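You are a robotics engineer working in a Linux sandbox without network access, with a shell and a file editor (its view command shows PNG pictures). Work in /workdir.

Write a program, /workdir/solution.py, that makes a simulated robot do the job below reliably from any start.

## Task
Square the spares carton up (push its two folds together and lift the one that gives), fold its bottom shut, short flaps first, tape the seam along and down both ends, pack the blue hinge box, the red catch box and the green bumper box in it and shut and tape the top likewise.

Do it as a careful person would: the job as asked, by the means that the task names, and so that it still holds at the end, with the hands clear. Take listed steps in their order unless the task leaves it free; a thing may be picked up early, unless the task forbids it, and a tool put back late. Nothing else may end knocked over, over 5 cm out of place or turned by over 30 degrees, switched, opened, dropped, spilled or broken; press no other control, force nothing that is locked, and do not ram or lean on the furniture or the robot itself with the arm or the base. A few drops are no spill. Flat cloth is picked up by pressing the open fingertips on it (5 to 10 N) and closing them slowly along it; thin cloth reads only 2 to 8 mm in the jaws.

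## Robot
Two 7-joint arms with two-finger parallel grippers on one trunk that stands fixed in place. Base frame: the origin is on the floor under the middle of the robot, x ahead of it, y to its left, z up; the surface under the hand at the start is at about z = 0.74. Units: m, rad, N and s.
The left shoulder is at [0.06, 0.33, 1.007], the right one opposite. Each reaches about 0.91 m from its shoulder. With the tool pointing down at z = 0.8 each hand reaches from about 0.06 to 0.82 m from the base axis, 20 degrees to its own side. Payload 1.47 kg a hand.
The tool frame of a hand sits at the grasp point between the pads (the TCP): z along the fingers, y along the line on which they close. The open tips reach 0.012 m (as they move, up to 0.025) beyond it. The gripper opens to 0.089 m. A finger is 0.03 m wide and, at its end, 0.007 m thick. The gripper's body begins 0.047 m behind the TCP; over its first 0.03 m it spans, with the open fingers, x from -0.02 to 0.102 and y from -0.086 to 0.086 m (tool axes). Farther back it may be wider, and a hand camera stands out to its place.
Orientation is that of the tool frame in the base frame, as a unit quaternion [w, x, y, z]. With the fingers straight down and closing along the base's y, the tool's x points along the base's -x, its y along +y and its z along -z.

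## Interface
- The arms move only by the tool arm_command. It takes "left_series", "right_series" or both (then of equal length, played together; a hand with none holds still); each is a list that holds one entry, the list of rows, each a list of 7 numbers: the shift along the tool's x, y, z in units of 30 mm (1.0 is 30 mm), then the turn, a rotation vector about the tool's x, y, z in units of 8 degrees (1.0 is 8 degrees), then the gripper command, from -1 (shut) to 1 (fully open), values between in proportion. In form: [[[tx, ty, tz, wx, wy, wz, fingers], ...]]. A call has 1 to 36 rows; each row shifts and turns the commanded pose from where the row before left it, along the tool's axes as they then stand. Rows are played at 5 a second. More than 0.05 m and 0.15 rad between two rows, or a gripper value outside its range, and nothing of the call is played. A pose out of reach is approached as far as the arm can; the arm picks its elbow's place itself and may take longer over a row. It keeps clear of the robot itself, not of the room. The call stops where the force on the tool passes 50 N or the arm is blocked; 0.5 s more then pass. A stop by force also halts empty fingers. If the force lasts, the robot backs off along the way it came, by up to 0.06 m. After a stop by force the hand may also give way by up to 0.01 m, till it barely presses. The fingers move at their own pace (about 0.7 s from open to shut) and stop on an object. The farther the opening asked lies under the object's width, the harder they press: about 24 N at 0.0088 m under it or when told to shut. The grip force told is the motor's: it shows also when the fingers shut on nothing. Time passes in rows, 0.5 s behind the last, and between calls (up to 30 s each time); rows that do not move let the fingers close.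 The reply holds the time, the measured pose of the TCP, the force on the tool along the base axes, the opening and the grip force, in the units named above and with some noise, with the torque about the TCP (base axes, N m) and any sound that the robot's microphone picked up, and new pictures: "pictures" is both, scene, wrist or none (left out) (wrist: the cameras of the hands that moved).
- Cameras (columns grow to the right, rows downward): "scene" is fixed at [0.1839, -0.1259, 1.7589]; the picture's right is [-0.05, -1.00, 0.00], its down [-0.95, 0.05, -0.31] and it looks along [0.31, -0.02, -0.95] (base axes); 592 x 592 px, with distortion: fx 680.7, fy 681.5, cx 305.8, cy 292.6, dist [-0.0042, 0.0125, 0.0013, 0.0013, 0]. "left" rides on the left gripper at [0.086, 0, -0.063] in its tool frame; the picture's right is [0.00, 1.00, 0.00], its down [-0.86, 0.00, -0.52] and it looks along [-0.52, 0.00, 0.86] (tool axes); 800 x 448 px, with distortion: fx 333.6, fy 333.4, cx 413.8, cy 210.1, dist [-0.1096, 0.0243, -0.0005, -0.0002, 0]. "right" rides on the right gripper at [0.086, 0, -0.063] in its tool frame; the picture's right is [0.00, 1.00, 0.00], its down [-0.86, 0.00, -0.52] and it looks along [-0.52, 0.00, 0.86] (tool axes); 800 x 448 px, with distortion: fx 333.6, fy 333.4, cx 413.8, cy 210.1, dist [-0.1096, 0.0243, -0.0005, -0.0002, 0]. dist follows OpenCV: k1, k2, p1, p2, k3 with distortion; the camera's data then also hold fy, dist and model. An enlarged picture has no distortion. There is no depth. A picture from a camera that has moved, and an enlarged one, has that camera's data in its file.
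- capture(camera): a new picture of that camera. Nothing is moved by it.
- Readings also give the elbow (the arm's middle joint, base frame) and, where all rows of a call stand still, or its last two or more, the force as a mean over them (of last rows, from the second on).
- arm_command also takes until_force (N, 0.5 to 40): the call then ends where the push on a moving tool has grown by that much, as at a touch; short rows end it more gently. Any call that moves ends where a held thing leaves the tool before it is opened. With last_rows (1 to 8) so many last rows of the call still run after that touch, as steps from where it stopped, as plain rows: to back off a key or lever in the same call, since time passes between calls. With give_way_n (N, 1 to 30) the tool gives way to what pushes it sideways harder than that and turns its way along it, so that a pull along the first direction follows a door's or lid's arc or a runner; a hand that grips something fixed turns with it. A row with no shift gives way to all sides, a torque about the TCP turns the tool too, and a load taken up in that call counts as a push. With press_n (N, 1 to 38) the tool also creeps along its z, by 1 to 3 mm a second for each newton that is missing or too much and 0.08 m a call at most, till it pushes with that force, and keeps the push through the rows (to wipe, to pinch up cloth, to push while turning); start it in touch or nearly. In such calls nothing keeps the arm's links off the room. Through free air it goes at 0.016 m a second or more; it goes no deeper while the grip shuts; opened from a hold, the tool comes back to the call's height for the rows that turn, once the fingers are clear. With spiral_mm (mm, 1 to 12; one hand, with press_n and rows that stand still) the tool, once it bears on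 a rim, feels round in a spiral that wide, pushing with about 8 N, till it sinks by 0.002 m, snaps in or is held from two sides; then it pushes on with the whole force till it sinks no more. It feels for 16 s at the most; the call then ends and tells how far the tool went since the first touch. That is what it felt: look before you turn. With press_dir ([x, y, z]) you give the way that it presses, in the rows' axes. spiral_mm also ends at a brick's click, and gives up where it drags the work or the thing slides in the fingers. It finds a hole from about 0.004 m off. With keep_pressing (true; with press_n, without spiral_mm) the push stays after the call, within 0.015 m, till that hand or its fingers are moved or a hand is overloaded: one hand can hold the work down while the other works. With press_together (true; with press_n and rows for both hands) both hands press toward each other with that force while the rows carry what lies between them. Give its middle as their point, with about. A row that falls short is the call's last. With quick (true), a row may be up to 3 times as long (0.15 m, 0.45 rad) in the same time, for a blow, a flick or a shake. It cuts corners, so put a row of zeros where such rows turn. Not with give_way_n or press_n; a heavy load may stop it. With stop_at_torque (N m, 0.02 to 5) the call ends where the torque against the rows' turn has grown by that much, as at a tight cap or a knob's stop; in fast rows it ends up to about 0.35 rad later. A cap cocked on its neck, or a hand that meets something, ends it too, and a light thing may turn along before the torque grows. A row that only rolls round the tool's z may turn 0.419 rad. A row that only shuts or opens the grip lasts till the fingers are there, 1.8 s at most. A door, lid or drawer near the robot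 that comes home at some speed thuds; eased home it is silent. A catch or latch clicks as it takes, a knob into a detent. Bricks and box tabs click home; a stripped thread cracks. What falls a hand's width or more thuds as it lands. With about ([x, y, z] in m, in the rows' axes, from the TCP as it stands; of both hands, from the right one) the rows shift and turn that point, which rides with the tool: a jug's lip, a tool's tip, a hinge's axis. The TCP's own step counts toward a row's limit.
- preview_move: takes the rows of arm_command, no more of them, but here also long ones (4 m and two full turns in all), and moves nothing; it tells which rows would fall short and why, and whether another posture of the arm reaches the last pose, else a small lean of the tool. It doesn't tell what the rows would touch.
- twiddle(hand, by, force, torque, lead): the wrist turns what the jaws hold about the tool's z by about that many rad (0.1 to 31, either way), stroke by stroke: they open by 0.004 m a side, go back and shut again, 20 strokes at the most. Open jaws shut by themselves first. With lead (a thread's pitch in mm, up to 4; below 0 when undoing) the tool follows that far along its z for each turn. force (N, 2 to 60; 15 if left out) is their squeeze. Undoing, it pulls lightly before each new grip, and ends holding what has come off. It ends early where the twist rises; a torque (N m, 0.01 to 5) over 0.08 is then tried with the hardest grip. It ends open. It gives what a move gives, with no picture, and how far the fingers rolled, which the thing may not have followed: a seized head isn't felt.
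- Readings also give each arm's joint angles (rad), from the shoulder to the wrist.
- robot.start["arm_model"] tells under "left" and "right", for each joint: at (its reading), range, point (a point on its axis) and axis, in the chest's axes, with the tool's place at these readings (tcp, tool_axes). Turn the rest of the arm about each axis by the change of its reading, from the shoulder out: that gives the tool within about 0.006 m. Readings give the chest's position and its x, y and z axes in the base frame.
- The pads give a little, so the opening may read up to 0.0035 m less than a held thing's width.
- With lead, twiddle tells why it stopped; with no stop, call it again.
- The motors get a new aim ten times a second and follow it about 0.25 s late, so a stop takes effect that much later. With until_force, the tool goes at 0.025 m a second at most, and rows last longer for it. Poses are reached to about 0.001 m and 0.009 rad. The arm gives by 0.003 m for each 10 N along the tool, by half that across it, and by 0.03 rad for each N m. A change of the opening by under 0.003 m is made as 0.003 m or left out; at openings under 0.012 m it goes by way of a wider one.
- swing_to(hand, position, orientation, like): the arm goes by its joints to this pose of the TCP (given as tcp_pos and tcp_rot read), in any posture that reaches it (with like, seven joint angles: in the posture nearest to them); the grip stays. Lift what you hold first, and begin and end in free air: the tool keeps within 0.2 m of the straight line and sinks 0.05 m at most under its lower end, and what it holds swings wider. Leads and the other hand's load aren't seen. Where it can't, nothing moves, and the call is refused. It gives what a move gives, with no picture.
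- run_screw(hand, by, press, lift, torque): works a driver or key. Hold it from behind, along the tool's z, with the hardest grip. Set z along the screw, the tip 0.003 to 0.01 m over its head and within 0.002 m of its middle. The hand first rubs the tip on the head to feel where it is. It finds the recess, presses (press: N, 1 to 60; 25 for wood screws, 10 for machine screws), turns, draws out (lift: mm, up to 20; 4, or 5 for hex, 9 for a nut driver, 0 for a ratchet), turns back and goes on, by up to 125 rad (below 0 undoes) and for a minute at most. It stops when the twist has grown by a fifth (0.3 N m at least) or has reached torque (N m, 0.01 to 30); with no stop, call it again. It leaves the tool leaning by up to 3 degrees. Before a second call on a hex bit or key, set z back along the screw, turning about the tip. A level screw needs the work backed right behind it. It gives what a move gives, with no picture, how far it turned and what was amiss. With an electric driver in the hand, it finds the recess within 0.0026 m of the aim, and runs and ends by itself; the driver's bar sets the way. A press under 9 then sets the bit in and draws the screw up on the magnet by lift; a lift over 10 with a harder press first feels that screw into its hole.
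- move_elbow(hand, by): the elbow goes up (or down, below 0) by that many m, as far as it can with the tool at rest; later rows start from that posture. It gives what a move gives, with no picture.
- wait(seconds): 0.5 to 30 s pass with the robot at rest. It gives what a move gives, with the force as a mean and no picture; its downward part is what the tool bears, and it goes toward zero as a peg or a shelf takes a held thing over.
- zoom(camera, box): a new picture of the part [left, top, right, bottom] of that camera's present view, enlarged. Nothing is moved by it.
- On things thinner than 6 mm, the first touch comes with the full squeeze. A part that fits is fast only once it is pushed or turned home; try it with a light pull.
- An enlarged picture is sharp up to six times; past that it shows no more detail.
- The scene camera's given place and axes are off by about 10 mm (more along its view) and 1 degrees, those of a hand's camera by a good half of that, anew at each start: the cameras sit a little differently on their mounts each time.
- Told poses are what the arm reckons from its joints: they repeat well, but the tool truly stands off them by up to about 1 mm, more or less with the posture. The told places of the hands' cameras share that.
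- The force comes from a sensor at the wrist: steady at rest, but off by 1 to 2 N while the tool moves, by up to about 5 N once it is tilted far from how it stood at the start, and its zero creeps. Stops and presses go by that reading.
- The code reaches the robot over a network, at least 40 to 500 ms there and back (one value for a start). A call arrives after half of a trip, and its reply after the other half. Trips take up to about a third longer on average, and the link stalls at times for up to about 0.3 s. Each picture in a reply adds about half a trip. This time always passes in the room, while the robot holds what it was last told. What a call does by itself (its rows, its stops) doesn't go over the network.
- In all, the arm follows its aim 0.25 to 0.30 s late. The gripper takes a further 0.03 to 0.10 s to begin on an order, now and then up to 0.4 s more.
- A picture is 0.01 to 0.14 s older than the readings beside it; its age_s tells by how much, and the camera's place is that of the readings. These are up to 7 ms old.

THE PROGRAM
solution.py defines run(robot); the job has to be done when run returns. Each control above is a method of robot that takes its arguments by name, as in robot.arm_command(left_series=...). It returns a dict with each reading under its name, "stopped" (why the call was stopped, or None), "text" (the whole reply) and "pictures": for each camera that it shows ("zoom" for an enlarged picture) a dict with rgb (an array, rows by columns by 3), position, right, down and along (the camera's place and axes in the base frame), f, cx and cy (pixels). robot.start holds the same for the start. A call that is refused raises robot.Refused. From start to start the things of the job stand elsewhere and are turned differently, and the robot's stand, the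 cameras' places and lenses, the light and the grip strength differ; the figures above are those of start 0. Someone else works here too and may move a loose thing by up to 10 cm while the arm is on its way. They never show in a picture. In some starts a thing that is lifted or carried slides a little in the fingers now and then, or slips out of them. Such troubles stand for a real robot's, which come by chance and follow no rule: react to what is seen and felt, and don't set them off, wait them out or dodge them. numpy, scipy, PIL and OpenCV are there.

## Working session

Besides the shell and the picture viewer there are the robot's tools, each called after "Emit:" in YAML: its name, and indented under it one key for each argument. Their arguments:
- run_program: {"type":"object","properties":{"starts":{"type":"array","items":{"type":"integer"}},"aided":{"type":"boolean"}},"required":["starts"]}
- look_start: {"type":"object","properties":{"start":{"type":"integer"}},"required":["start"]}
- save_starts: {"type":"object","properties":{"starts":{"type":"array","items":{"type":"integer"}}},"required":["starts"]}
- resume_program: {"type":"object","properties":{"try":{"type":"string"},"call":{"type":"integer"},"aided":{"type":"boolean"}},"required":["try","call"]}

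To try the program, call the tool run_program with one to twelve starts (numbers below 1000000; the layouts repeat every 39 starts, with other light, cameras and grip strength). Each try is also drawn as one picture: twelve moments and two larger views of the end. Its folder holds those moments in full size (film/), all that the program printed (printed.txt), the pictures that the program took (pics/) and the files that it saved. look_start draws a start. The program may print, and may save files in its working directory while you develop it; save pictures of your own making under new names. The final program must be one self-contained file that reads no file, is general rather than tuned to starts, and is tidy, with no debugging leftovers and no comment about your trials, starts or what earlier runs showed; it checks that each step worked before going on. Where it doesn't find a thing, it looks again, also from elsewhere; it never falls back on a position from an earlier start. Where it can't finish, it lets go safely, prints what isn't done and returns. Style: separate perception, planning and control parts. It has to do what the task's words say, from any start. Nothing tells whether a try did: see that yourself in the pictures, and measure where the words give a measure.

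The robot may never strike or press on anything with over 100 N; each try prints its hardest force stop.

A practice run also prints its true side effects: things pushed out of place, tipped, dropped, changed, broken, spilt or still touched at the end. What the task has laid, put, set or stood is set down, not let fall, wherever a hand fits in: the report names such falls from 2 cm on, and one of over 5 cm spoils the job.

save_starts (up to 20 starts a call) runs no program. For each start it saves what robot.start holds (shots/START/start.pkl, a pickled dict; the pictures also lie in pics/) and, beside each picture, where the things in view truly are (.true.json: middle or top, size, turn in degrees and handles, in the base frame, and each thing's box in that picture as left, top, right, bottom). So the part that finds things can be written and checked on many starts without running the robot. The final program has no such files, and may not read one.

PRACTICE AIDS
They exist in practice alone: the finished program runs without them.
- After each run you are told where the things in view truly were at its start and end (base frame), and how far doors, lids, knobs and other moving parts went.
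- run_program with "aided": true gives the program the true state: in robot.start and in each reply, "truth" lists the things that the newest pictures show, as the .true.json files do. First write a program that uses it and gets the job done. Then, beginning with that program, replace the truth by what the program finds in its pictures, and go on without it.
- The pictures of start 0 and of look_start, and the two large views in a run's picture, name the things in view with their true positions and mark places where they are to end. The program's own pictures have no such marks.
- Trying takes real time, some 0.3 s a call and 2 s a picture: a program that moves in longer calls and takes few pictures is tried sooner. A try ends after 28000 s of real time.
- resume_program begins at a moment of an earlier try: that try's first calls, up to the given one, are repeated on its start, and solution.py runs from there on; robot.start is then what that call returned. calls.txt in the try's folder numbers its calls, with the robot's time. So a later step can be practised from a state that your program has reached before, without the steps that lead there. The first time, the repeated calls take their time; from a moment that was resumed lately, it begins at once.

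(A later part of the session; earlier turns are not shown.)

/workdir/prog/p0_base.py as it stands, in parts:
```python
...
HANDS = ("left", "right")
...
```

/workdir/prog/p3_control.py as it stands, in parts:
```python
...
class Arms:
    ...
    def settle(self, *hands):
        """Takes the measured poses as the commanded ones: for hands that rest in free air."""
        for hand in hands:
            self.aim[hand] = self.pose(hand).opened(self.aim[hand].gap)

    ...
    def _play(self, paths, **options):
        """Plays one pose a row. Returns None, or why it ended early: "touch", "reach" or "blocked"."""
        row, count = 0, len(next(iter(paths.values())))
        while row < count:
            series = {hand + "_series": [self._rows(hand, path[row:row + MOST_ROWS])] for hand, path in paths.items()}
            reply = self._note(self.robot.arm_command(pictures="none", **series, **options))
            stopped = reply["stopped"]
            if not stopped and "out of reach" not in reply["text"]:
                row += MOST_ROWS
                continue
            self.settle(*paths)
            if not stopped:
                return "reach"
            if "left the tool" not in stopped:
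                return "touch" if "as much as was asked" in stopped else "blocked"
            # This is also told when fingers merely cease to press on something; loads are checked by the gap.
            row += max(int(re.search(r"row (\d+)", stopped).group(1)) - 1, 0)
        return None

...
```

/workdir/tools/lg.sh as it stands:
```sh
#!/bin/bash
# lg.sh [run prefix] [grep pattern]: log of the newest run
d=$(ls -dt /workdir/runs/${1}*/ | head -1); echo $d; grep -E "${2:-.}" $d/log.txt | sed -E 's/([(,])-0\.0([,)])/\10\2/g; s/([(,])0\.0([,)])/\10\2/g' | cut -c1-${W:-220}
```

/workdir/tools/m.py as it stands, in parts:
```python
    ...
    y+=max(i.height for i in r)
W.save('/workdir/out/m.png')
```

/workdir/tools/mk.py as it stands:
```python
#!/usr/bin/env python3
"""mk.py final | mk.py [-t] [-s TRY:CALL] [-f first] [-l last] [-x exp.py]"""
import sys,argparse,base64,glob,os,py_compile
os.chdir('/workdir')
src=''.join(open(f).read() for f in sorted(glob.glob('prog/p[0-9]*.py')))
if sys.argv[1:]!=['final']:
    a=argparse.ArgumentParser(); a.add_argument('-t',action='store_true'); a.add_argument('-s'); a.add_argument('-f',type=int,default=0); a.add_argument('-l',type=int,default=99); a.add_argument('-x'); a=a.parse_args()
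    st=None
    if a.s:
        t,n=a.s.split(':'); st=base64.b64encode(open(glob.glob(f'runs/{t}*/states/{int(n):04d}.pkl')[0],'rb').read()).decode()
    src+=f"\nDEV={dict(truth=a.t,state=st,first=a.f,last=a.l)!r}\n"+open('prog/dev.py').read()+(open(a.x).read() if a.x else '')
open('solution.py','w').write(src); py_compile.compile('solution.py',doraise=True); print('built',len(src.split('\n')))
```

```bash
cd /workdir; tools/lg.sh
```

```text
/workdir/runs/044_start1/
==== step 4 folding the bottom's long flaps @143
-- fold_long_flaps @143
[144] 263s x20 |l F(-0.5,0.1,-0.3) |r F(1.8,-0.4,-0.7)
[145] 265s x4 |l F(-0.7,0.2,0) |r F(1.7,-0.5,-0.5)
[146] 270s x24 |l F(-0.1,-6.0,3.2) e(1,-1,2) |r F(2.4,5.6,2.6) e(1,4,2)
[147] 273s x8 |l F(-0.6,-3.6,5.0) e(1,-0,4) |r F(2.4,3.3,4.5) e(0,2,4)
[148] 274s x2 |l F(-0.4,-3.2,4.7) |r F(4.0,2.2,6.3) e(0,2,4)
[149] 275s x2 |l F(-0.2,-2.0,4.2) |r F(5.2,0.6,12.6) e(0,2,7)
[150] 279s x16 |l F(-1.9,-4.7,6.3) e(0,-1,4) |r F(4.7,3.4,12.3)
[151] 280s x2 |l F(-1.9,-3.7,9.6) e(0,-0,6) |r F(4.9,3.2,12.2)
[152] 281s x2 |l F(-2.0,-3.5,10.9) e(0,0,8) |r F(4.8,3.1,12.0)
[153] 282s x2 |l F(-2.4,-4.0,15.0) e(0,1,10) |r F(4.5,3.3,12.0)
[154] 284s x7 |l F(-1.8,-1.3,13.9) |r F(1.8,-0.7,-0.9)
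[155] 285s x2 |l F(-2.8,-0.4,17.9) e(0,3,14) r(1.1,-0.2,0)
[156] 286s x2 |l F(-2.9,-0.9,19.1) e(0,3,15) r(1.1,-0.2,0)
[157] 287s x2 |l F(-3.1,-0.9,19.4) e(0,4,15) r(1.2,-0.2,0.1)
[158] 288s x2 |l F(-2.2,0.5,18.8) e(0,4,15) r(1.3,-0.3,0.1)
[159] 289s x2 |l F(-3.1,-0.4,19.1) |r F(1.8,-0.7,-1.3)
[160] 293s x17 |l F(-2.9,-0.3,19.2) |r F(0.6,0,0)
  >> carton bottom up (0.4465,-0.1785) h-126.6 a89.5 (90,92,53,90,-2,-0,3,0)
==== step 5 taping the bottom @161
-- tape @161
-- pick_gun @161
[162] 298s x17 |l F(-2.6,-0.5,19.3) |r F(-1.5,0.5,0.5)
[163] 300s x6 |l F(-2.6,-0.3,19.3) |r F(-1.4,0.2,0.5)
  >> gun gun (0.7440,-0.5380) h-11.0
[165] 302s x5 |l F(-2.6,-0.5,19.2) |r F(-1.3,0.2,0.4) e(-2,0,1)
[166] 304s x11 |l F(-2.9,-0.5,19.4) |r F(-1.1,0.1,0.4) e(-1,1,1)
[167] 306s x3 |l F(-2.7,-0.5,19.3) |r F(-0.9,1.1,0.3) e(-1,1,1) g22.0
[168] 309s x8 |l F(-2.6,-0.5,19.5) |r F(-1.4,0.1,-3.8) g22.0
[169] 316s x28 |l F(-2.5,0.3,18.9) |r F(2.4,-0.9,-3.7) g22.0
  >> hold pose (-0.0594,-0.0183,0.0025) z(0.768,0.000,-0.640)
-- lay_tape pose (-0.0594,-0.0183,0.0025) z(0.768,0.000,-0.640) @170
[171] 320s x13 |l F(-2.5,-0.5,19.1) |r F(1.8,-0.7,-4.8) g22.0
[172] 322s x10 |l F(-2.0,-0.3,19.2) |r F(1.7,-0.7,-5.2) g22.0
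[173] 324s x2 |l F(-2.4,-0.4,19.2) |r F(0.9,-0.3,-5.2) g22.0
[174] 325s x2 |l F(-2.1,-0.3,19.1) |r F(-0.9,-0.9,-5.2) r(-0.5,0.8,0) g22.0
[175] 326s x2 |l F(-2.3,-0.4,19.4) |r F(-1.7,-0.6,-4.8) r(-0.4,1.0,0) g22.0
[176] 327s x2 |l F(-2.2,-0.4,19.2) |r F(-1.8,-0.8,-5.0) e(-2,-0,-0) r(-0.5,1.2,0) g22.0
[177] 328s x2 |l F(-2.1,-0.2,19.2) |r F(-1.5,-0.6,-5.1) r(-0.4,1.0,0) g22.0
[178] 329s x2 |l F(-2.1,0,19.2) |r F(-2.8,-0.6,-4.8) r(-0.4,1.4,0) g22.0
[179] 332s x12 |l F(-1.1,0.2,19.0) |r F(-2.6,-0.4,-5.0) r(-0.6,1.3,0.1) g22.0 !! heard: rip, rip
[180] 334s x9 |l F(-1.6,-0.4,19.3) |r F(1.5,-0.4,-4.9) g22.0
[181] 336s x8 |l F(-1.3,-0.1,19.2) |r F(0.9,-0.6,-2.0) e(1,-1,-1) g22.0
[182] 338s x2 |l F(-1.5,0.3,19.0) |r F(1.8,0,4.9) e(0,-0,2) g22.0 !! heard: rip
[183] 340s x10 |l F(-1.5,-0.2,19.0) |r F(0.5,-1.0,2.9) e(-1,-0,2) r(-0.3,1.1,0.1) g22.0 !! heard: rip
[184] 343s x12 |l F(-1.6,-0.3,19.1) |r F(0.7,-0.7,2.1) r(-0.3,0.9,-0.1) g22.0 !! heard: rip, rip
[185] 346s x13 |l F(-1.3,0,18.9) |r F(0.6,-0.5,1.8) r(-0.1,1.1,-0.3) g22.0 !! heard: rip, rip
[186] 349s x10 |l F(-1.3,0.2,18.9) |r F(1.6,-0.7,1.7) e(0,-2,-1) r(-0.1,1.1,-0.2) g22.0 !! heard: rip, rip
[187] 352s x9 |l F(-1.3,-0.2,19.2) |r F(1.6,-0.6,-5.2) e(0,-1,-1) g22.0
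[188] 353s x2 |l F(-1.1,-0.2,19.1) |r F(1.7,-0.6,-5.1) e(0,-2,-1) g22.0
[189] 354s x2 |l F(-1.5,-0.2,19.0) |r F(4.0,-0.7,-4.8) e(0,-1,-1) g22.0
[190] 356s x2 |l F(-1.4,-0.3,19.3) |r F(6.2,-1.4,-4.3) e(1,-1,-1) r(-0.7,-1.0,0.1) g22.0 !! heard: rip
[191] 357s x2 |l F(-1.6,-0.2,19.2) |r F(6.9,-0.9,-4.2) e(2,-1,-1) r(-0.7,-1.0,0) g22.4
[192] 359s x10 |l F(-1.6,-0.3,19.1) |r F(6.8,-0.9,-4.2) e(1,-1,-1) r(-0.4,-1.1,-0.2) g22.4 !! heard: rip
[193] 362s x13 |l F(-1.1,-0.3,19.2) |r F(1.4,-0.6,-5.1) e(-1,-2,-1) g22.0
[194] 364s x2 |l F(-1.4,-0.2,18.8) |r F(1.3,-0.6,-5.2) e(-0,-2,-1) g22.0
[195] 365s x2 |l F(-1.5,-0.2,19.1) |r F(1.6,-0.7,-5.0) e(-1,-2,-1) g22.0
[196] 366s x2 |l F(-1.4,-0.1,19.0) |r F(1.6,-0.5,-4.8) e(-1,-2,-2) g22.0
[197] 367s x2 |l F(-1.1,0.2,18.8) |r F(3.9,-1.1,-4.3) e(-0,-1,-2) g22.0 !! heard: snap
[198] 368s x2 |l F(-1.3,-0.1,19.1) |r F(4.3,-0.6,-4.6) e(1,-2,-1) r(-0.3,-0.7,0) g22.0
[199] 369s x2 |l F(-1.4,0,18.9) |r F(5.4,-1.1,-3.9) e(1,-1,-1) r(-0.5,-0.9,0) g22.0
[200] 371s x10 |l F(-1.4,-0.6,19.2) |r F(1.6,-0.7,-5.1) g22.0
[201] 373s x5 |l F(-2.2,-0.9,19.3) |r F(1.5,-0.7,-5.2) e(-1,-1,-2) g22.0
  >> hold pose (-0.0592,-0.0168,0.0035) z(0.765,0.000,-0.644)
-- put_gun_back pose (-0.0592,-0.0168,0.0035) z(0.765,0.000,-0.644) @202
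[203] 381s x28 |l F(-2.0,-1.0,18.8) |r F(-1.8,0.4,-4.2) e(2,-2,-1) g22.0
[204] 383s x7 |l F(-1.7,-0.8,19.1) |r F(-1.6,0.1,-4.0) g22.0
[205] 385s x7 |r F(-1.7,-0.3,-1.9) e(-0,0,8) g22.0 !! stopped in row 7 (right hand): touch
[206] 387s x3 |r F(-1.5,-0.1,-0.1)
[207] 389s x5 |r F(-1.3,0.1,0.1)
[208] 391s x6 |l F(-0.3,0.5,-0.5) e(2,3,14) r(1.5,-0.4,0)
[209] 392s x5 |l F(-0.3,-0.1,-0.4) e(0,1,14) r(1.4,-0.3,0) |r F(-2.1,-0.7,0.1) e(-2,1,-2)
[210] 397s x17 |l F(-0.3,0.2,-0.3) e(-0,-2,13) r(1.5,-0.2,0) |r F(0.4,-0.2,-0.7) e(-3,2,1)
  >> carton bottom up (0.4440,-0.1805) h-126.8 a87.6 (90,92,90,90,-1,-0,1,0)
==== step 6 turning the carton over @212
-- turn_over @212
-- carry lying (0.5000,-0.0600) h-102.0 a90.0 (0,0,0,0,0,0,0,0) 20 -70 @212
[213] 401s x14 |l F(-1.0,0,-1.1) |r F(0.2,-0.4,-0.4)
[214] 403s x8 |l F(-1.0,-0.2,-1.1) |r F(0.3,-0.4,-0.5)
[215] 404s x4 |l F(-1.4,-0.2,-0.8) |r F(0.2,-0.4,-0.5)
[216] 406s x3 |l F(-4.8,-1.2,-0.8) e(-4,-1,-0) |r F(4.3,0.5,0) e(1,2,1)
[217] 407s x2 |l F(-11.0,-2.3,-0.4) e(-8,-1,-0) |r F(10.3,2.1,-0.5) e(4,2,1) r(0,0.1,-0.9)
[218] 414s x31 |l F(-7.3,-3.4,-0.4) e(-6,-3,-1) r(-0.5,0.6,0.4) |r F(5.8,3.1,0.8) e(4,3,1)
[219] 415s x6 |l F(-2.0,-1.0,-0.1) e(-7,-3,9) r(-0.3,0.8,0.3) |r F(1.3,0.4,0) e(4,3,9) r(-0.3,0.5,-0.8) !! stopped in row 5 (right hand): touch
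[220] 417s x5 |l F(-0.8,0.1,-0.9) |r F(-0.9,-0.7,-0.3)
[221] 419s x4 |l F(-1.0,0.4,-1.0) |r F(-0.6,-0.3,0.1)
[222] 424s x24 |l F(0.2,0.1,-0.2) |r F(0,-0.3,-0.4)
  >> carton lying (0.5004,-0.0555) h-101.8 a87.5 (1,-0,1,0,90,90,90,90)
-- carry upright (0.5000,-0.0600) h-102.0 a90.0 (0,0,0,0,0,0,0,0) 45 -45 @224
[225] 429s x14 |l F(-1.0,0.3,-1.4) |r F(0.8,-1.5,-1.1)
[226] 431s x7 |l F(-1.1,0.5,-0.8) |r F(1.0,-1.7,-1.0)
[227] 432s x4 |l F(-1.3,0.5,-1.3) |r F(1.1,-1.4,-1.0)
[228] 433s x2 |l F(-5.3,1.3,-1.5) e(-3,1,-0) |r F(5.1,-2.3,-0.4) e(2,-1,-1)
[229] 434s x2 |l F(-10.3,2.2,-0.9) e(-8,3,-0) r(0.1,0.2,0.9) |r F(10.4,-3.2,-0.1) e(5,-0,-0)
[230] 435s x2 |l F(-11.6,2.0,-1.7) e(-9,3,-0) r(0.2,0.2,0.9) |r F(11.8,-3.7,0.2) e(6,1,0) g61.2
[231] 443s x35 |l F(-8.7,0.7,-0.7) e(-8,2,-1) |r F(7.2,-0.8,-1.7) e(6,0,-2)
[232] 444s x6 |l F(-2.4,0.5,-1.0) e(-8,2,10) |r F(1.3,-0.7,-0.6) e(7,0,8) !! stopped in row 4 (right hand): touch
[233] 446s x5 |l F(-0.5,0.3,-0.7) |r F(-0.5,-0.4,-0.3)
[234] 448s x5 |l F(-0.6,0.5,-0.7) |r F(-0.8,-0.5,-0.3)
[235] 452s x17 |l F(0,0.1,-0.1) e(1,1,0) |r F(0.2,-0.7,-0.8)
  >> carton upright (0.5005,-0.0594) h-103.4 a92.6 (1,-0,1,0,90,90,90,90)
-- carry upright (0.4400,-0.1800) h-127.0 a90.0 (0,0,0,0,0,0,0,0) 15 15 @237
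[238] 456s x12 |l F(-0.8,0.2,-1.1) |r F(0.4,-0.6,-0.7)
[239] 458s x8 |l F(-0.7,0.5,-1.0) |r F(0.4,-1.0,-0.8)
[240] 460s x4 |l F(-0.7,0.3,-1.0) |r F(0.5,-1.1,-1.0)
[241] 461s x2 |l F(-5.6,1.5,-1.2) e(-3,1,-0) |r F(5.1,-2.3,-0.6) e(2,0,0)
[242] 462s x2 |l F(-9.6,2.1,-1.4) e(-7,3,-0) r(0.1,0.5,0.9) |r F(9.8,-3.1,-0.4) e(4,-0,-0)
[243] 463s x2 |l F(-10.5,2.1,-1.3) e(-8,3,-0) r(0.1,0.5,0.9) |r F(10.4,-3.2,-0.7) e(5,-0,0)
[244] 467s x15 |l F(-10.0,6.7,-1.9) e(-8,6,-1) r(0.4,0.3,0.8) g61.6 |r F(9.2,-6.8,-0.2) e(2,-2,-0)
[245] 468s x6 |l F(-2.3,1.0,-0.8) e(-8,6,8) |r F(1.6,-1.4,-0.4) e(3,-4,8) !! stopped in row 3 (right hand): the held thing left the tool
[246] 470s x4 |l F(-1.7,0.5,-1.1) e(-8,6,8) r(0.4,0.3,0.7) |r F(1.1,-1.4,-0.1) e(3,-3,8) !! stopped in row 1 (left hand): touch
[247] 471s x5 |l F(-0.7,0.3,-1.0) |r F(-0.2,-0.3,-0.8)
[248] 473s x5 |l F(-0.8,-0.2,-0.3) |r F(0.1,-0.7,-0.6)
[249] 477s x14 |l F(-0.3,-0.1,-0.4) |r F(0.3,-0.4,-0.7)
  >> carton upright (0.4418,-0.1778) h-128.9 a92.4 (1,-0,1,0,90,90,90,90)
FINISHED
end @251 cpu 5
```

View /workdir/runs/044_start1/film.png

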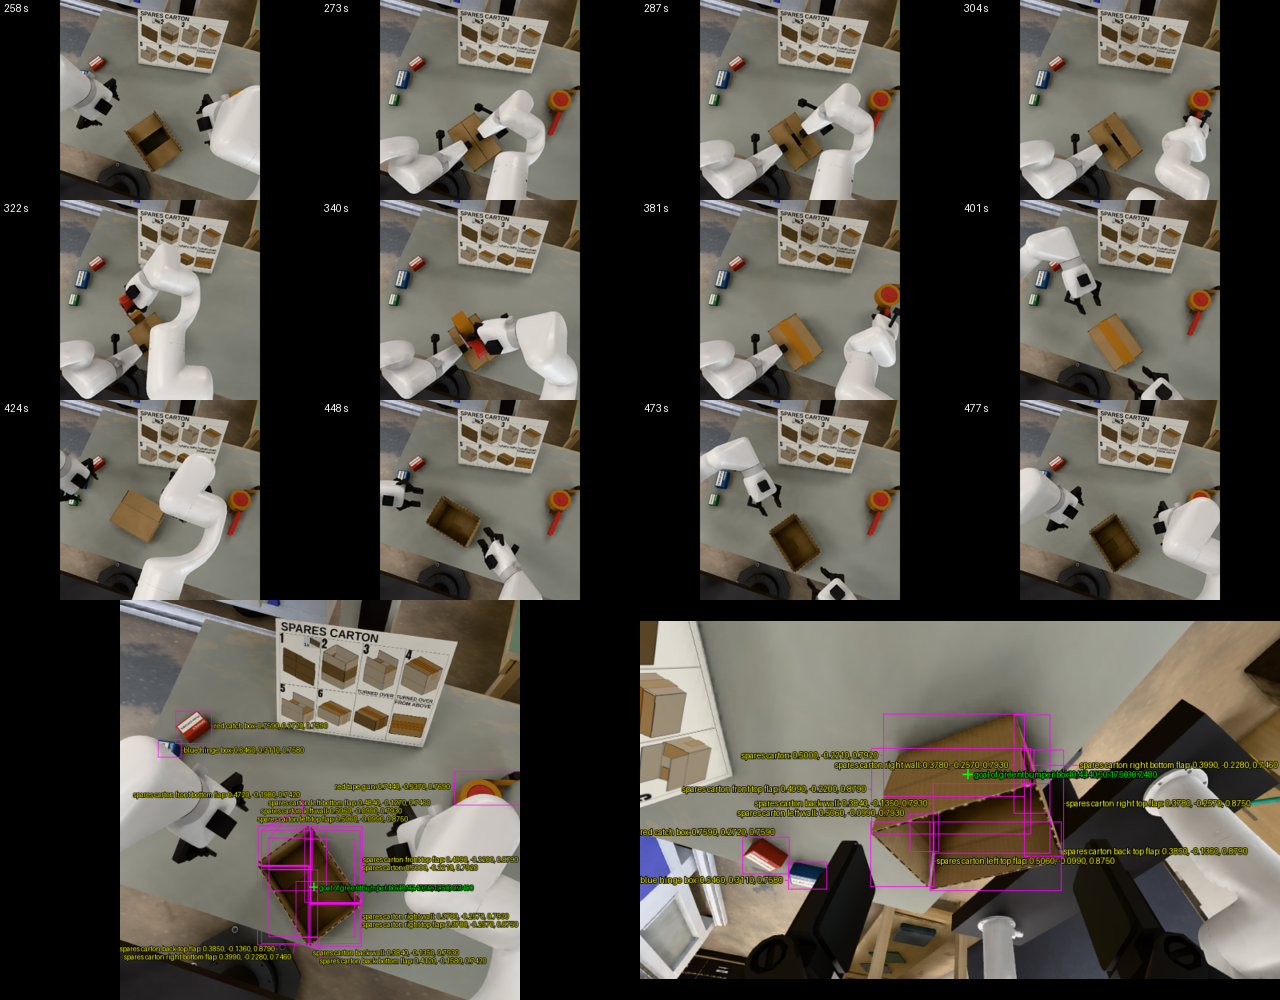

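```bash
cd /workdir
cat exp/e10.py | head -60; cut -c1-170 runs/037_start1/log.txt | head -70
```

```text
def go(b):
    c=np.array([.441,-.176,.9137]); d=rot(Z,rad(-129.5))@X; en=np.cross(Z,d); b.B=np.c_[d,en,Z]
    b.grip['right']=-1.
    H=inhand(b); plog(b)
    T=lambda s,z,phi,w=0:gun_at(H,c+d*s+Z*z+en*w,gun_axes(d,rad(phi)))
    def st(t):
        b.st(t)
        if b.last['right_finger_gap']<.01: raise SystemExit
    b.go(right=[T(-.125,-.045,0),T(-.125,-.075,0)],v=.05)
    for s in (-.112,-.108,-.106):
        b.go(right=T(s,-.075,0),v=.03,hold=2); st(s)
    for z in (-.065,-.055,-.045,-.035,-.025,-.015,-.005):
        b.go(right=T(-.106,z,0),v=.03,hold=2); st(z)
    b.go(right=[T(-.125,0,0),T(-.125,.065,5),T(-.092,.065,10)],v=.08,hold=2); st('up')
    for z in (.012,.006):
        b.go(right=T(-.092,z,10),v=.04,hold=2); st(z); angles(b)
    for s,phi in ((-.05,20),(0,35),(.05,50),(.094,58)):
        b.go(right=T(s,.006,phi),v=.04,w=.3,hold=2); st(s)
    b.go(right=[T(.105,.018,58),T(.125,.012,58),T(.128,-.008,58)],v=.04,w=.3,hold=2); st('out')
    for s in (.116,.112,.108):
        b.go(right=T(s,-.008,58),v=.03,hold=2); st(s)
    for z in (-.018,-.028,-.038,-.048,-.058):
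        b.go(right=T(.108,z,58),v=.03,hold=2); st(z)
    b.go(right=[T(.125,-.05,58),T(.135,-.04,30)],v=.05,w=.4,hold=2); st('tilt')
    for s in (.128,.124,.120,.116):
        b.go(right=T(s,-.04,30),v=.03,hold=2); st(s)
    b.go(right=T(.16,-.02,30),v=.05,hold=2); st('off')
    snap(b,c,.2)
beta 49.3 [-0.0606 -0.0168  0.001 ]
       {'ft': [0.387, -0.129, 0.811], 'fb': [0.387, -0.129, 0.912], 'bb': [0.495, -0.223, 0.912], 'lb': [0.506, -0.097, 0.908], 'rb': [0.376, -0.254, 0.908]}
[3] -0.112 |l F -1.7,-0.4,20.6 g0.0 |r F -0.7,-0.3,-4.7 g22.0
[4] -0.108 |l F -1.7,-0.5,20.6 g0.0 |r F -1.9,-0.0,-5.1 g22.0
[5] -0.106 |l F -1.8,-0.2,20.5 g0.0 |r e-2,0,0 F -2.0,-0.6,-4.9 g22.0
[6] -0.065 |l F -1.6,-0.6,20.7 g0.0 |r e-2,0,0 F -1.9,-0.2,-4.6 g22.0
[7] -0.055 |l F -1.6,-0.4,20.5 g0.0 |r e-2,0,0 F -2.1,-0.3,-4.6 g22.0
   !! heard: rip
[8] -0.045 |l F -1.6,-0.4,20.5 g0.0 |r e-2,1,0 F -1.7,-0.1,-4.8 g22.0
[9] -0.035 |l F -1.6,-0.4,20.8 g0.0 |r e-2,0,0 F -2.0,-0.1,-4.3 g22.0
   !! heard: rip
[10] -0.025 |l F -1.6,-0.3,20.7 g0.0 |r e-2,1,-0 F -1.7,-0.6,-5.0 g22.0
   !! heard: rip
[11] -0.015 |l F -1.5,-0.4,20.7 g0.0 |r e-2,0,0 F -2.1,-0.1,-4.6 g22.0
[12] -0.005 |l F -1.5,-0.5,20.6 g0.0 |r e-2,0,0 F -1.9,-0.2,-5.4 g22.0
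[13] up |l F -1.8,-0.3,20.5 g0.0 |r F 1.6,-0.4,-4.7 g22.0
[14] 0.012 |l F -1.3,0.6,20.2 g0.0 |r F 1.3,-0.5,-2.1 g22.0
        C[0.387, -0.129, 0.861] y-130.0 t90 frbf=90 lebf=90 ribf=90 babf=89 lew=87 riw=87 baw=93 frtf=-1
   !! heard: rip
[15] 0.006 |l F -1.4,0.7,19.9 g0.0 |r e0,-0,5 F 2.2,-0.5,6.1 g22.0
        C[0.387, -0.129, 0.861] y-130.0 t90 frbf=90 lebf=90 ribf=90 babf=90 lew=87 riw=87 baw=93 frtf=-1
   !! heard: rip
[16] -0.05 |l F -1.5,-0.1,20.3 g0.0 |r e-1,-0,4 F 0.4,-0.5,4.5 g22.0
   !! heard: rip, rip
[17] 0 |l F -1.2,0.3,20.2 g0.0 |r e-0,-0,3 F 0.8,-0.3,2.2 g22.0
   !! heard: rip, rip
[18] 0.05 |l F -1.3,0.1,20.4 g0.0 |r F 1.0,-0.6,2.0 g22.0
   !! heard: rip, rip
[19] 0.094 |l F -1.6,0.1,20.3 g0.0 |r F 1.1,-0.9,0.2 g22.0
[20] out |l F -1.5,-0.2,20.3 g0.0 |r F 1.6,-0.6,-4.7 g22.0
[21] 0.116 |l F -1.4,0.1,20.4 g0.0 |r F 2.9,-0.4,-4.5 g22.0
   !! heard: rip
[22] 0.112 |l F -1.7,-0.1,20.4 g0.0 |r F 5.8,-0.4,-4.6 g22.0
[23] 0.108 |l F -1.7,0.2,20.4 g0.0 |r e3,-1,0 F 8.2,-0.6,-4.1 g22.8
   !! heard: rip
[24] -0.018 |l F -1.5,0.1,20.2 g0.0 |r e2,-0,-0 F 7.5,-0.9,-4.5 g22.8
[25] -0.028 |l F -1.6,0.4,20.2 g0.0 |r e2,-0,0 F 7.4,-1.0,-4.4 g22.8
   !! heard: rip
[26] -0.038 |l F -1.6,0.1,20.2 g0.0 |r e2,-0,0 F 7.5,-0.9,-4.1 g22.8
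[27] -0.048 |l F -1.5,0.1,20.2 g0.0 |r e2,-0,1 F 6.9,-0.8,-4.3 g22.8
[28] -0.058 |l F -1.8,0.2,20.3 g0.0 |r e2,-0,1 F 6.9,-0.8,-4.2 g22.8
[29] tilt |l F -1.6,-0.4,20.5 g0.0 |r F 1.8,-0.5,-4.8 g22.0
[30] 0.128 |l F -1.7,-0.2,20.4 g0.0 |r F 2.0,-0.5,-5.0 g22.0
[31] 0.124 |l F -1.5,-0.2,20.4 g0.0 |r F 1.8,-0.3,-4.9 g22.0
   !! heard: snap
[32] 0.12 |l F -1.5,-0.2,20.3 g0.0 |r F 2.9,-0.6,-4.8 g22.0
[33] 0.116 |l F -1.5,0.4,20.1 g0.0 |r F 6.2,-1.2,-3.4 g22.0
[34] off |l F -1.5,-0.2,20.1 g0.0 |r F 1.4,-0.6,-5.1 g22.0
        C[0.387, -0.129, 0.861] y-129.0 t90 frbf=90 lebf=90 ribf=90 babf=90 lew=87 riw=87 baw=93 frtf=-1
```

```bash
cd /workdir; ls runs/044_start1/looks; cat > tools/lk.py <<'EOF'
#!/usr/bin/env python3
"lk.py cols w pkl... : montage of the views in look pickles"
import sys,pickle,cv2,numpy as np
cols,w=int(sys.argv[1]),int(sys.argv[2]); ims=[]
for f in sys.argv[3:]:
    for v in pickle.load(open(f,'rb'))['views']:
        im=cv2.imdecode(v['rgb'],1)[:,:,::-1].copy(); im=cv2.resize(im,(w,w*im.shape[0]//im.shape[1]),interpolation=cv2.INTER_AREA)
        cv2.putText(im,f.split('/')[-1][:-4]+' '+v['hand'],(4,14),0,.45,(0,255,255),1); ims.append(im)
while len(ims)%cols: ims.append(ims[0]*0)
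cv2.imwrite('/workdir/out/m.png',np.vstack([np.hstack(ims[i:i+cols]) for i in range(0,len(ims),cols)]))
EOF
chmod +x tools/lk.py; tools/lk.py 2 800 runs/044_start1/looks/{0161,0170,0212,0224}*
```

```text
0161_carton_0.pkl
0164_gun_1.pkl
0170_hold_2.pkl
0202_hold_3.pkl
0212_carton_4.pkl
0224_carton_5.pkl
0237_carton_6.pkl
0251_carton_7.pkl
```

View /workdir/out/m.png

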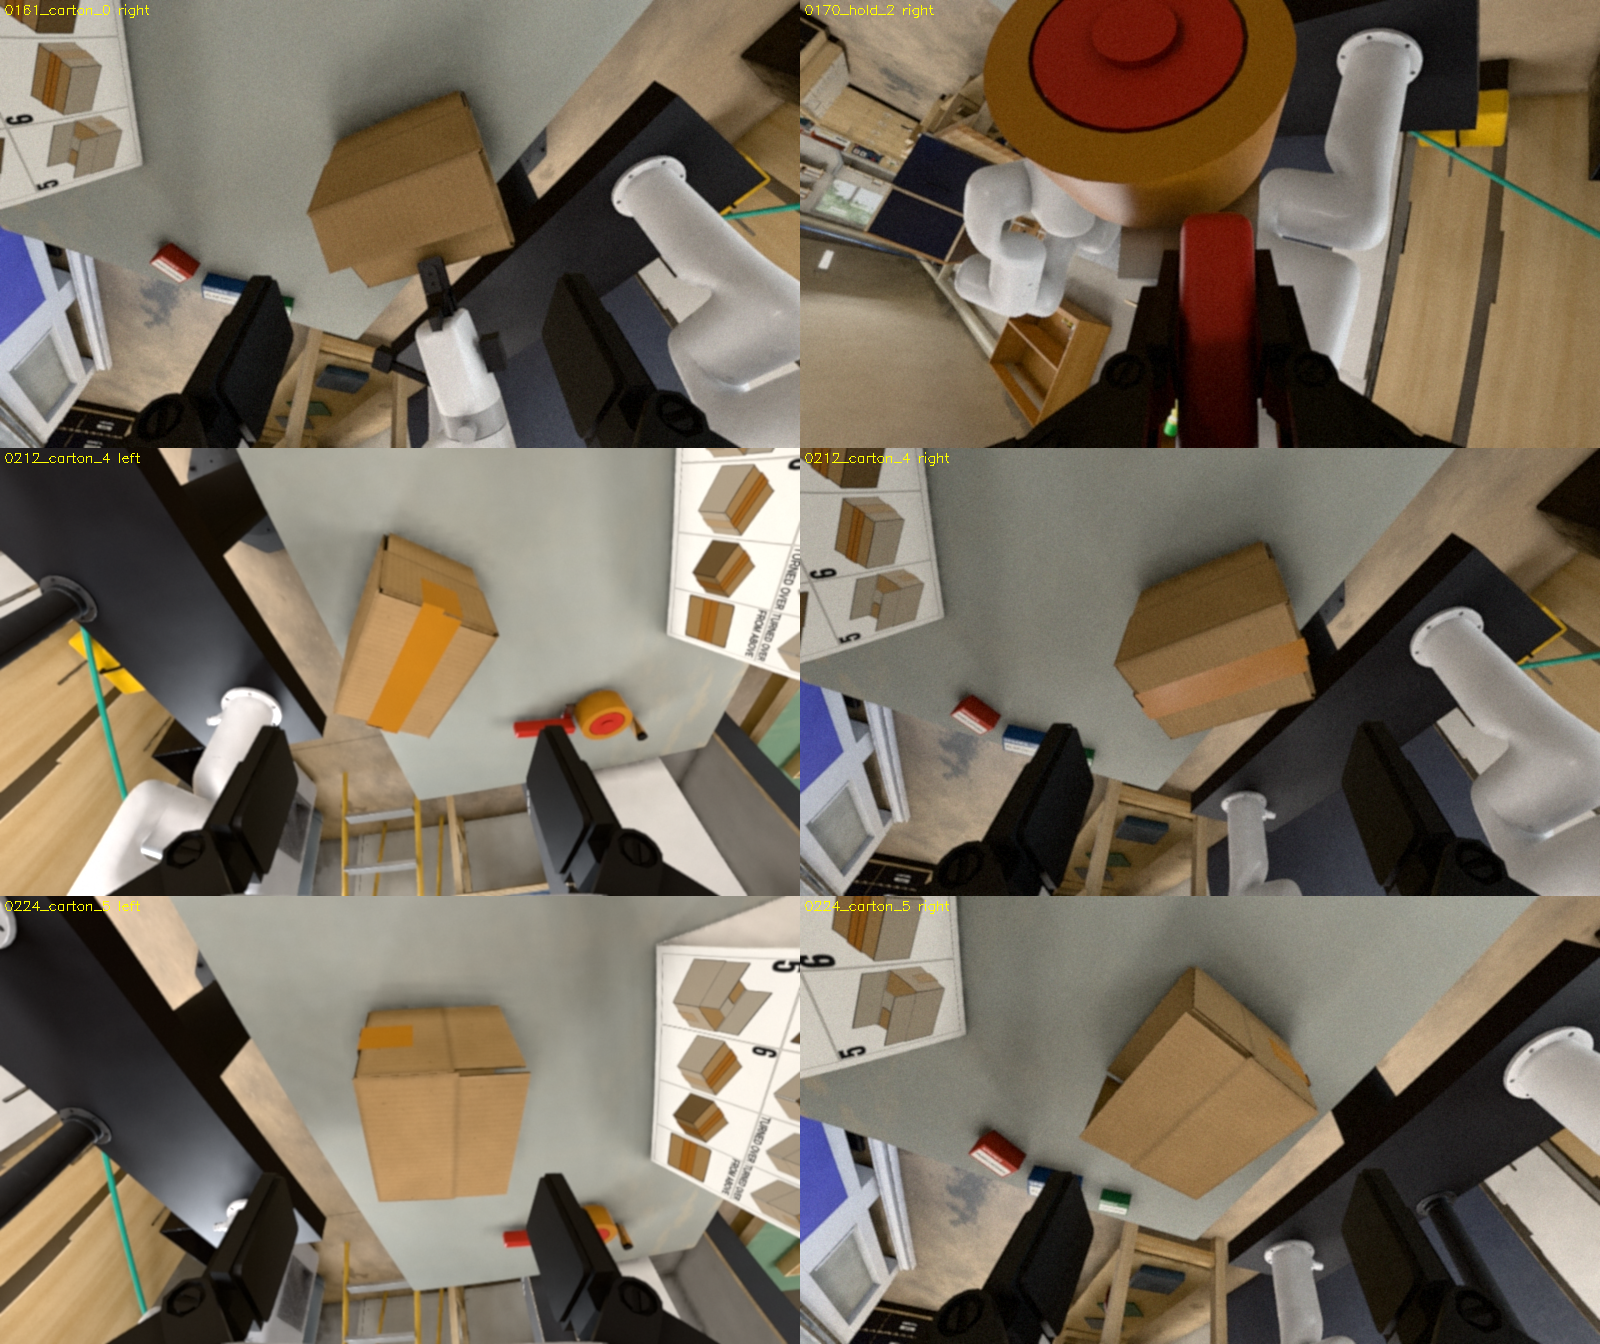

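```bash
cd /workdir
python3 - <<'EOF'
p='prog/p3_control.py'; s=open(p).read()
s=s.replace('''            self.settle(*paths)
            if not stopped:
                return "reach"
''','''            self.settle(*(HANDS if stopped else paths))  # a stop ends what either hand was told
            if not stopped:
                return "reach"
''')
open(p,'w').write(s)
EOF
tools/mk.py -t -s 044:251 -f 7 -l 11
```

```text
built 1291
```

Emit:
resume_program:
  try: "044_start1"
  call: 251
  aided: true

```text
start 1: the program ran to its end; ended at 711 s after 106 calls; force stops 0; side effects: spares carton back top is still touched; blue hinge box was let fall 4 cm into its place; red catch box was let fall 3 cm into its place; green bumper box was let fall 5 cm into its place; picture: runs/045_start1/film.png
truly, at the start (base frame, m): spares carton middle [0.59, -0.112, 0.742], turned -78.0 degrees; blue hinge box middle [0.642, 0.242, 0.758], turned -125.0 degrees; spares carton inside top [0.546, -0.121, 0.813], turned -78.0 degrees; red catch box middle [0.759, 0.272, 0.759], turned 149.0 degrees; green bumper box middle [0.694, 0.061, 0.754], turned 129.0 degrees; spares carton back bottom flap middle [0.534, -0.267, 0.751], turned to 0.0 degrees (shut 90.0, open 0.0); spares carton front bottom flap middle [0.505, -0.13, 0.742], turned to 0.0 degrees (shut 90.0, open 0.0); spares carton left bottom flap middle [0.503, -0.099, 0.748], turned to 0.0 degrees (shut 90.0, open 0.0); spares carton back wall middle [0.618, -0.249, 0.751], turned to 178.0 degrees (shut 90.0, open 0.0); spares carton left wall middle [0.584, -0.083, 0.748], turned to 2.0 degrees (shut 90.0, open 0.0); spares carton left top flap middle [0.664, -0.066, 0.748],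 turned to 0.0 degrees (shut 90.0, open 0.0); spares carton back top flap middle [0.703, -0.231, 0.751], turned to 0.0 degrees (shut 90.0, open 0.0); spares carton front top flap middle [0.674, -0.094, 0.742], turned to 0.0 degrees (shut 90.0, open 0.0)
truly, at the end (base frame, m): spares carton middle [0.495, -0.209, 0.792], turned -131.0 degrees; blue hinge box middle [0.486, -0.143, 0.765], turned 137.0 degrees; spares carton inside top [0.441, -0.162, 0.748], turned -131.0 degrees; red catch box middle [0.447, -0.176, 0.762], turned 138.0 degrees; green bumper box middle [0.424, -0.225, 0.761], turned 145.0 degrees; spares carton back top flap middle [0.411, -0.141, 0.843], turned to 90.3 degrees (shut 90.0, open 0.0); spares carton back wall middle [0.385, -0.118, 0.792], turned to 91.8 degrees (shut 90.0, open 0.0); spares carton right top flap middle [0.395, -0.212, 0.839], turned to 90.3 degrees (shut 90.0, open 0.0); spares carton left top flap middle [0.484, -0.115, 0.839], turned to 90.0 degrees (shut 90.0, open 0.0); spares carton front top flap middle [0.474, -0.191, 0.865], turned to 52.5 degrees (shut 90.0, open 0.0); spares carton right wall middle [0.372, -0.24, 0.792], turned to 88.2 degrees (shut 90.0, open 0.0); spares carton left wall middle [0.507, -0.087, 0.792], turned to 88.2 degrees (shut 90.0, open 0.0); spares carton right bottom flap middle [0.395, -0.212, 0.745], turned to 89.7 degrees (shut 90.0, open 0.0); red tape gun middle [0.744, -0.537, 0.769], turned -11.0 degrees
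truly, parts that move: spares carton back bottom flap turns from 90 (shut) to 0 (open) degrees: 0 at the start, 0 to 90.4 on the way, 90 at the end; spares carton front bottom flap turns from 90 (shut) to 0 (open) degrees: 0 at the start, 0 to 90.4 on the way, 90 at the end; spares carton left bottom flap turns from 90 (shut) to 0 (open) degrees: 0 at the start, 0 to 90 on the way, 89.7 at the end; spares carton back wall turns from 90 (shut) to 0 (open) degrees: 178 at the start, 90.5 to 178 on the way, 91.8 at the end; spares carton left wall turns from 90 (shut) to 0 (open) degrees: 2 at the start, 2 to 89.5 on the way, 88.2 at the end; spares carton left top flap turns from 90 (shut) to 0 (open) degrees: 0 at the start, -1.4 to 140.9 on the way, 90 at the end; spares carton back top flap turns from 90 (shut) to 0 (open) degrees: 0 at the start, -14.5 to 90.3 on the way, 90.3 at the end; spares carton front top flap turns from 90 (shut) to 0 (open) degrees: 0 at the start, -13.7 to 90.3 on the way, 52.5 at the end
FAILED AttributeError("'NoneType' object has no attribute 'heading'")
```

```bash
cd /workdir; tools/lg.sh
```

```text
/workdir/runs/045_start1/
==== step 7 packing the boxes @251
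-- pack @251
-- splay_long_flaps @251
[252] 479s x7 |l F(-0.2,-0.1,-0.3)
[253] 482s x10 |l F(0.2,0.3,-0.5)
[254] 505s x9 |l F(-0.5,-0.2,-1.2)
[255] 508s wait
[256] 510s x6 |l F(-0.3,0,-0.3)
[257] 512s x4 |l F(-0.3,0.3,-0.8) e(-0,-1,-2)
[258] 514s x7 |l F(0,0.0,-0.2) e(-1,-0,-1) |r F(0.4,-0.5,-0.4)
  >> carton upright (0.4468,-0.1720) h-131.0 a92.4 (-1,-0,-1,-1,90,90,90,90)
-- pack_box blue @260
-- pick_box blue Grasp(hand='left', turn=3.141592653589793, lean=0.17453292519943295) @260
[261] 518s x12 |l F(0.2,-0.1,0) e(-0,-1,1)
[262] 520s x5 |l F(-0.2,0.2,0.2)
[263] 521s x4 |l F(-0.1,0.3,0.2)
  >> box blue (0.6460,0.3110) h-170.0
[265] 523s x4 |l F(0.5,0,-0.4)
[266] 525s x8 |l F(0.1,-0.2,-0.4)
[267] 527s x3 |l F(0.1,0,-0.1) g52.0
[268] 528s x4 |l F(0.1,0.2,-1.8) g52.0
[269] 530s x4 |l F(0,0.0,-2.1) e(1,-0,-2) g52.0
[270] 533s x14 |l F(0.2,0.4,-1.5) g52.0
[271] 534s x2 |l F(0.1,0.1,-1.6) g52.0
[272] 536s x7 |l F(0.1,0.2,-1.7) g52.0
[273] 538s x5 |l F(0.1,0.3,-1.7) g52.0
[274] 540s x5 |l F(-0.5,-0.2,2.7) e(-1,1,2) r(0.6,-0.6,0.2) g52.0
[275] 541s x3 |l F(1.4,0.5,16.8) e(3,6,15) r(3.3,-1.7,-0.2) g52.0
[276] 542s x3 |l F(2.0,1.5,24.8) e(6,9,22) r(4.7,-2.3,-0.1) g52.0
[277] 544s x6 |l F(0.4,-1.0,5.4) e(8,12,41) r(5.9,-3.2,-0.2) g52.0 !! stopped in row 3 (left hand): touch
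[278] 546s x3 |l F(0.1,0.5,0.4)
[279] 549s x15 |l F(-0.1,0.2,0) e(1,1,-3) r(-0.9,0.6,-0.1)
[280] 554s x20 |l F(-0.2,-0.1,-0.6) e(1,3,-1) r(-0.9,0.6,0.2) |r F(0.6,-0.7,-0.4)
  >> carton upright (0.4439,-0.1668) h-130.8 a92.3 (-1,-0,-0,-1,90,90,90,90)
-- pack_box green @282
-- pick_box green Grasp(hand='left', turn=3.141592653589793, lean=0.17453292519943295) @282
[283] 558s x12 |l F(0.2,0.1,-0.6)
[284] 560s x5 |l F(0.2,0.1,-0.2)
[285] 562s x4 |l F(0.2,-0.1,-0.2)
  >> box green (0.5260,0.3100) h-170.0
[287] 563s x4 |l F(-0.2,0.2,-0.1)
[288] 566s x8 |l F(-0.3,0.2,-0.1)
[289] 567s x3 |l F(0.4,0.5,-0.4) g39.6
[290] 568s x4 |l F(0.2,0.3,-0.6) g39.6
[291] 570s x5 |l F(0.3,-0.2,-0.7) g39.6
[292] 574s x14 |l F(-0.2,-0.3,-1.3) g39.6
[293] 575s x2 |l F(-0.4,-0.1,-0.8) g39.6
[294] 577s x7 |l F(0,0.0,-0.8) g39.6
[295] 579s x5 |l F(-0.3,-0.1,-1.2) g39.6
[296] 580s x5 |l F(-1.5,1.7,8.2) e(-3,4,9) r(1.8,0.7,-0.1) g39.6
[297] 582s x3 |l F(-4.1,2.6,22.0) e(-7,11,22) r(4.4,1.4,0.4) g39.6
[298] 583s x3 |l F(-5.8,3.2,29.8) e(-8,15,29) r(5.9,1.7,0.7) g39.6
[299] 584s x6 |l F(-0.6,-0.5,5.0) e(-10,18,49) r(7.3,2.3,1.0) g39.6 !! stopped in row 3 (left hand): touch
[300] 586s x3 |l F(-0.3,0.9,1.0)
[301] 590s x15 |l F(-0.6,0,-0.6) e(-1,1,-5) r(-0.8,-0.4,-0.1)
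[302] 590s x1 |l F(-0.1,-0.1,-0.5) e(-1,1,-5) r(-0.8,-0.4,-0.1)
[303] 595s x20 |l F(0.1,-0.1,-0.6) e(-2,3,-5) r(-0.8,-0.5,-0.1) |r F(0.8,-0.3,-0.2)
  >> carton upright (0.4412,-0.1651) h-131.4 a92.4 (-2,-0,-1,-1,90,90,90,90)
-- pack_box red @305
-- pick_box red Grasp(hand='left', turn=3.141592653589793, lean=0.17453292519943295) @305
[306] 600s x17 |l F(0.2,0.3,-0.4)
[307] 602s x5 |l F(0.3,0.1,-0.1)
[308] 604s x4 |l F(0.5,0.4,-0.2)
  >> box red (0.7590,0.2720) h149.0
[310] 606s x4 |l F(0.2,0.2,-0.3)
[311] 608s x8 |l F(0.1,-0.2,0)
[312] 610s x3 |l F(0.4,0,-0.1) g48.0
[313] 611s x4 |l F(0.3,0.5,-1.5) g48.0
[314] 613s x4 |l F(0.4,0.6,-2.5) e(0,-0,-2) g48.0
[315] 617s x17 |l F(0.1,0.2,-1.1) e(-0,2,2) g48.0
[316] 618s x2 |l F(0,0.6,-1.6) g48.0
[317] 620s x7 |l F(0,0.4,-1.0) g48.0
[318] 622s x5 |l F(0.2,0.3,-1.4) g48.0
[319] 623s x5 |l F(-0.2,0.1,7.6) e(-0,1,7) g48.0
[320] 624s x3 |l F(-0.1,1.6,10.7) e(0,5,11) r(1.9,0,-0.1) g48.0
[321] 626s x3 |l F(-0.3,2.4,17.9) e(-0,9,19) r(3.4,0,0) g48.0
[322] 627s x6 |l F(0,0.4,2.8) e(0,11,37) r(4.3,0,-0.1) g48.0 !! stopped in row 3 (left hand): touch
[323] 628s x3 |l F(-0.2,0.2,3.4)
[324] 632s x15 |l F(0,0.3,-0.3) e(-0,0,-2)
[325] 633s x1 |l F(-0.3,0.4,-0.7) e(0,0,-3)
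[326] 637s x17 |l F(-0.1,0.4,-0.4) e(-0,2,-2) |r F(0.7,-0.3,-0.4)
  >> carton upright (0.4413,-0.1651) h-131.4 a92.4 (-1,-0,-0,-1,90,90,90,90)
==== step 8 folding the top's short flaps @328
-- fold_short_flaps @328
[329] 641s x12 |l F(0.1,-0.2,-0.6) |r F(0.1,-0.2,-0.1)
[330] 643s x4 |l F(-0.4,0,-0.5) |r F(0.1,-0.2,0.3)
[331] 648s x24 |l F(2.0,-0.1,4.1) e(5,1,4) |r F(-1.6,-0.2,3.0) e(-2,1,1)
[332] 664s wait |l F(1.9,-0.5,3.7)
[333] 666s x7 |l F(0.1,0.1,-0.7) |r F(0,-0.6,0.2)
[334] 667s x3 |l F(-0.2,-0.2,-0.3) |r F(0.4,-0.2,-0.1)
[335] 671s x12 |l F(0.3,0.1,-0.6) |r F(0.8,-0.4,-0.1)
  >> carton upright (0.4418,-0.1642) h-131.9 a92.6 (-1,90,-0,85,90,90,90,90)
==== step 9 folding the top's long flaps @337
-- fold_long_flaps @337
[338] 676s x17 |l F(0.2,0.3,-0.1) |r F(1.9,-1.0,-0.4)
[339] 678s x5 |l F(-0.4,0,-0.2) e(-0,1,2) |r F(1.8,-0.8,-0.5)
[340] 683s x24 |l F(-0.5,-5.3,3.2) e(1,-1,2) |r F(4.8,4.1,3.9) e(1,2,3)
[341] 685s x8 |l F(-0.2,-3.0,4.6) e(2,1,4) |r F(3.5,2.1,5.1) e(-0,2,3)
[342] 686s x2 |l F(-0.2,-2.7,4.4) |r F(4.7,1.3,8.3) e(-0,1,4)
[343] 687s x2 |l F(-0.3,-2.5,4.1) |r F(5.8,1.2,12.0) e(-0,1,6)
[344] 691s x16 |l F(-0.3,-5.5,5.8) e(1,-1,3) |r F(5.5,1.4,11.8)
[345] 692s x3 |l F(-0.2,-5.7,8.3) e(1,-0,5) |r F(5.4,1.2,11.7)
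[346] 694s x2 |l F(-0.4,-6.9,14.2) e(1,-0,8) |r F(5.2,1.3,11.4)
[347] 696s x7 |l F(-0.3,-7.1,14.5) |r F(1.7,-0.9,-0.8)
[348] 697s x2 |l F(-0.5,-2.2,16.9) e(1,4,11) r(1.0,-0.6,-0.2)
[349] 698s x2 |l F(0.2,1.1,19.3) e(1,5,13) r(1.4,-0.6,-0.2)
[350] 699s x2 |l F(-1.1,-0.6,19.6) e(1,4,13) r(1.3,-0.6,-0.1)
[351] 700s x3 |l F(-0.8,-0.7,19.7) |r F(1.9,-0.7,-0.9)
[352] 704s x17 |l F(-1.0,-0.6,19.6) |r F(0.6,-0.7,-0.2)
  >> carton upright (0.4400,-0.1635) h-131.2 a91.7 (90,90,53,90,90,90,90,90)
==== step 10 taping the top @353
-- tape @353
-- pick_gun @353
[354] 709s x17 |l F(-0.8,-0.7,19.7) |r F(-1.2,-0.6,0.7) e(0,-1,-1)
[355] 710s x4 |l F(-0.8,-0.7,19.5) |r F(-1.3,-0.3,0.4)
  >> gun None
FAILED   File "solution.py", line 1263, in g
    return f(self, *a, **k)
  File "solution.py", line 1042, in pick_gun
    pose = gun_grasp(self.gun).opened(0.05)
           ~~~~~~~~~^^^^^^^^^^
  File "solution.py", line 462, in gun_grasp
    axes = rotation(Z * gun.heading)
                        ^^^^^^^^^^^
AttributeError: 'NoneType' object has no attribute 'heading'
   snap batf=90 baw=92 ritf=90 letf=90 frtf=52 babf=90 riw=88 lew=88 ribf=90 lebf=90 frbf=90
end @357 cpu 7
```

```bash
cd /workdir; ls runs/045_start1/looks; tools/lk.py 2 800 runs/044_start1/looks/0164* runs/045_start1/looks/{0356,0328,0353,0264,0286}*
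```

```text
0260_carton_0.pkl
0264_box_1.pkl
0282_carton_2.pkl
0286_box_3.pkl
0305_carton_4.pkl
0309_box_5.pkl
0328_carton_6.pkl
0337_carton_7.pkl
0353_carton_8.pkl
0356_gun_9.pkl
```

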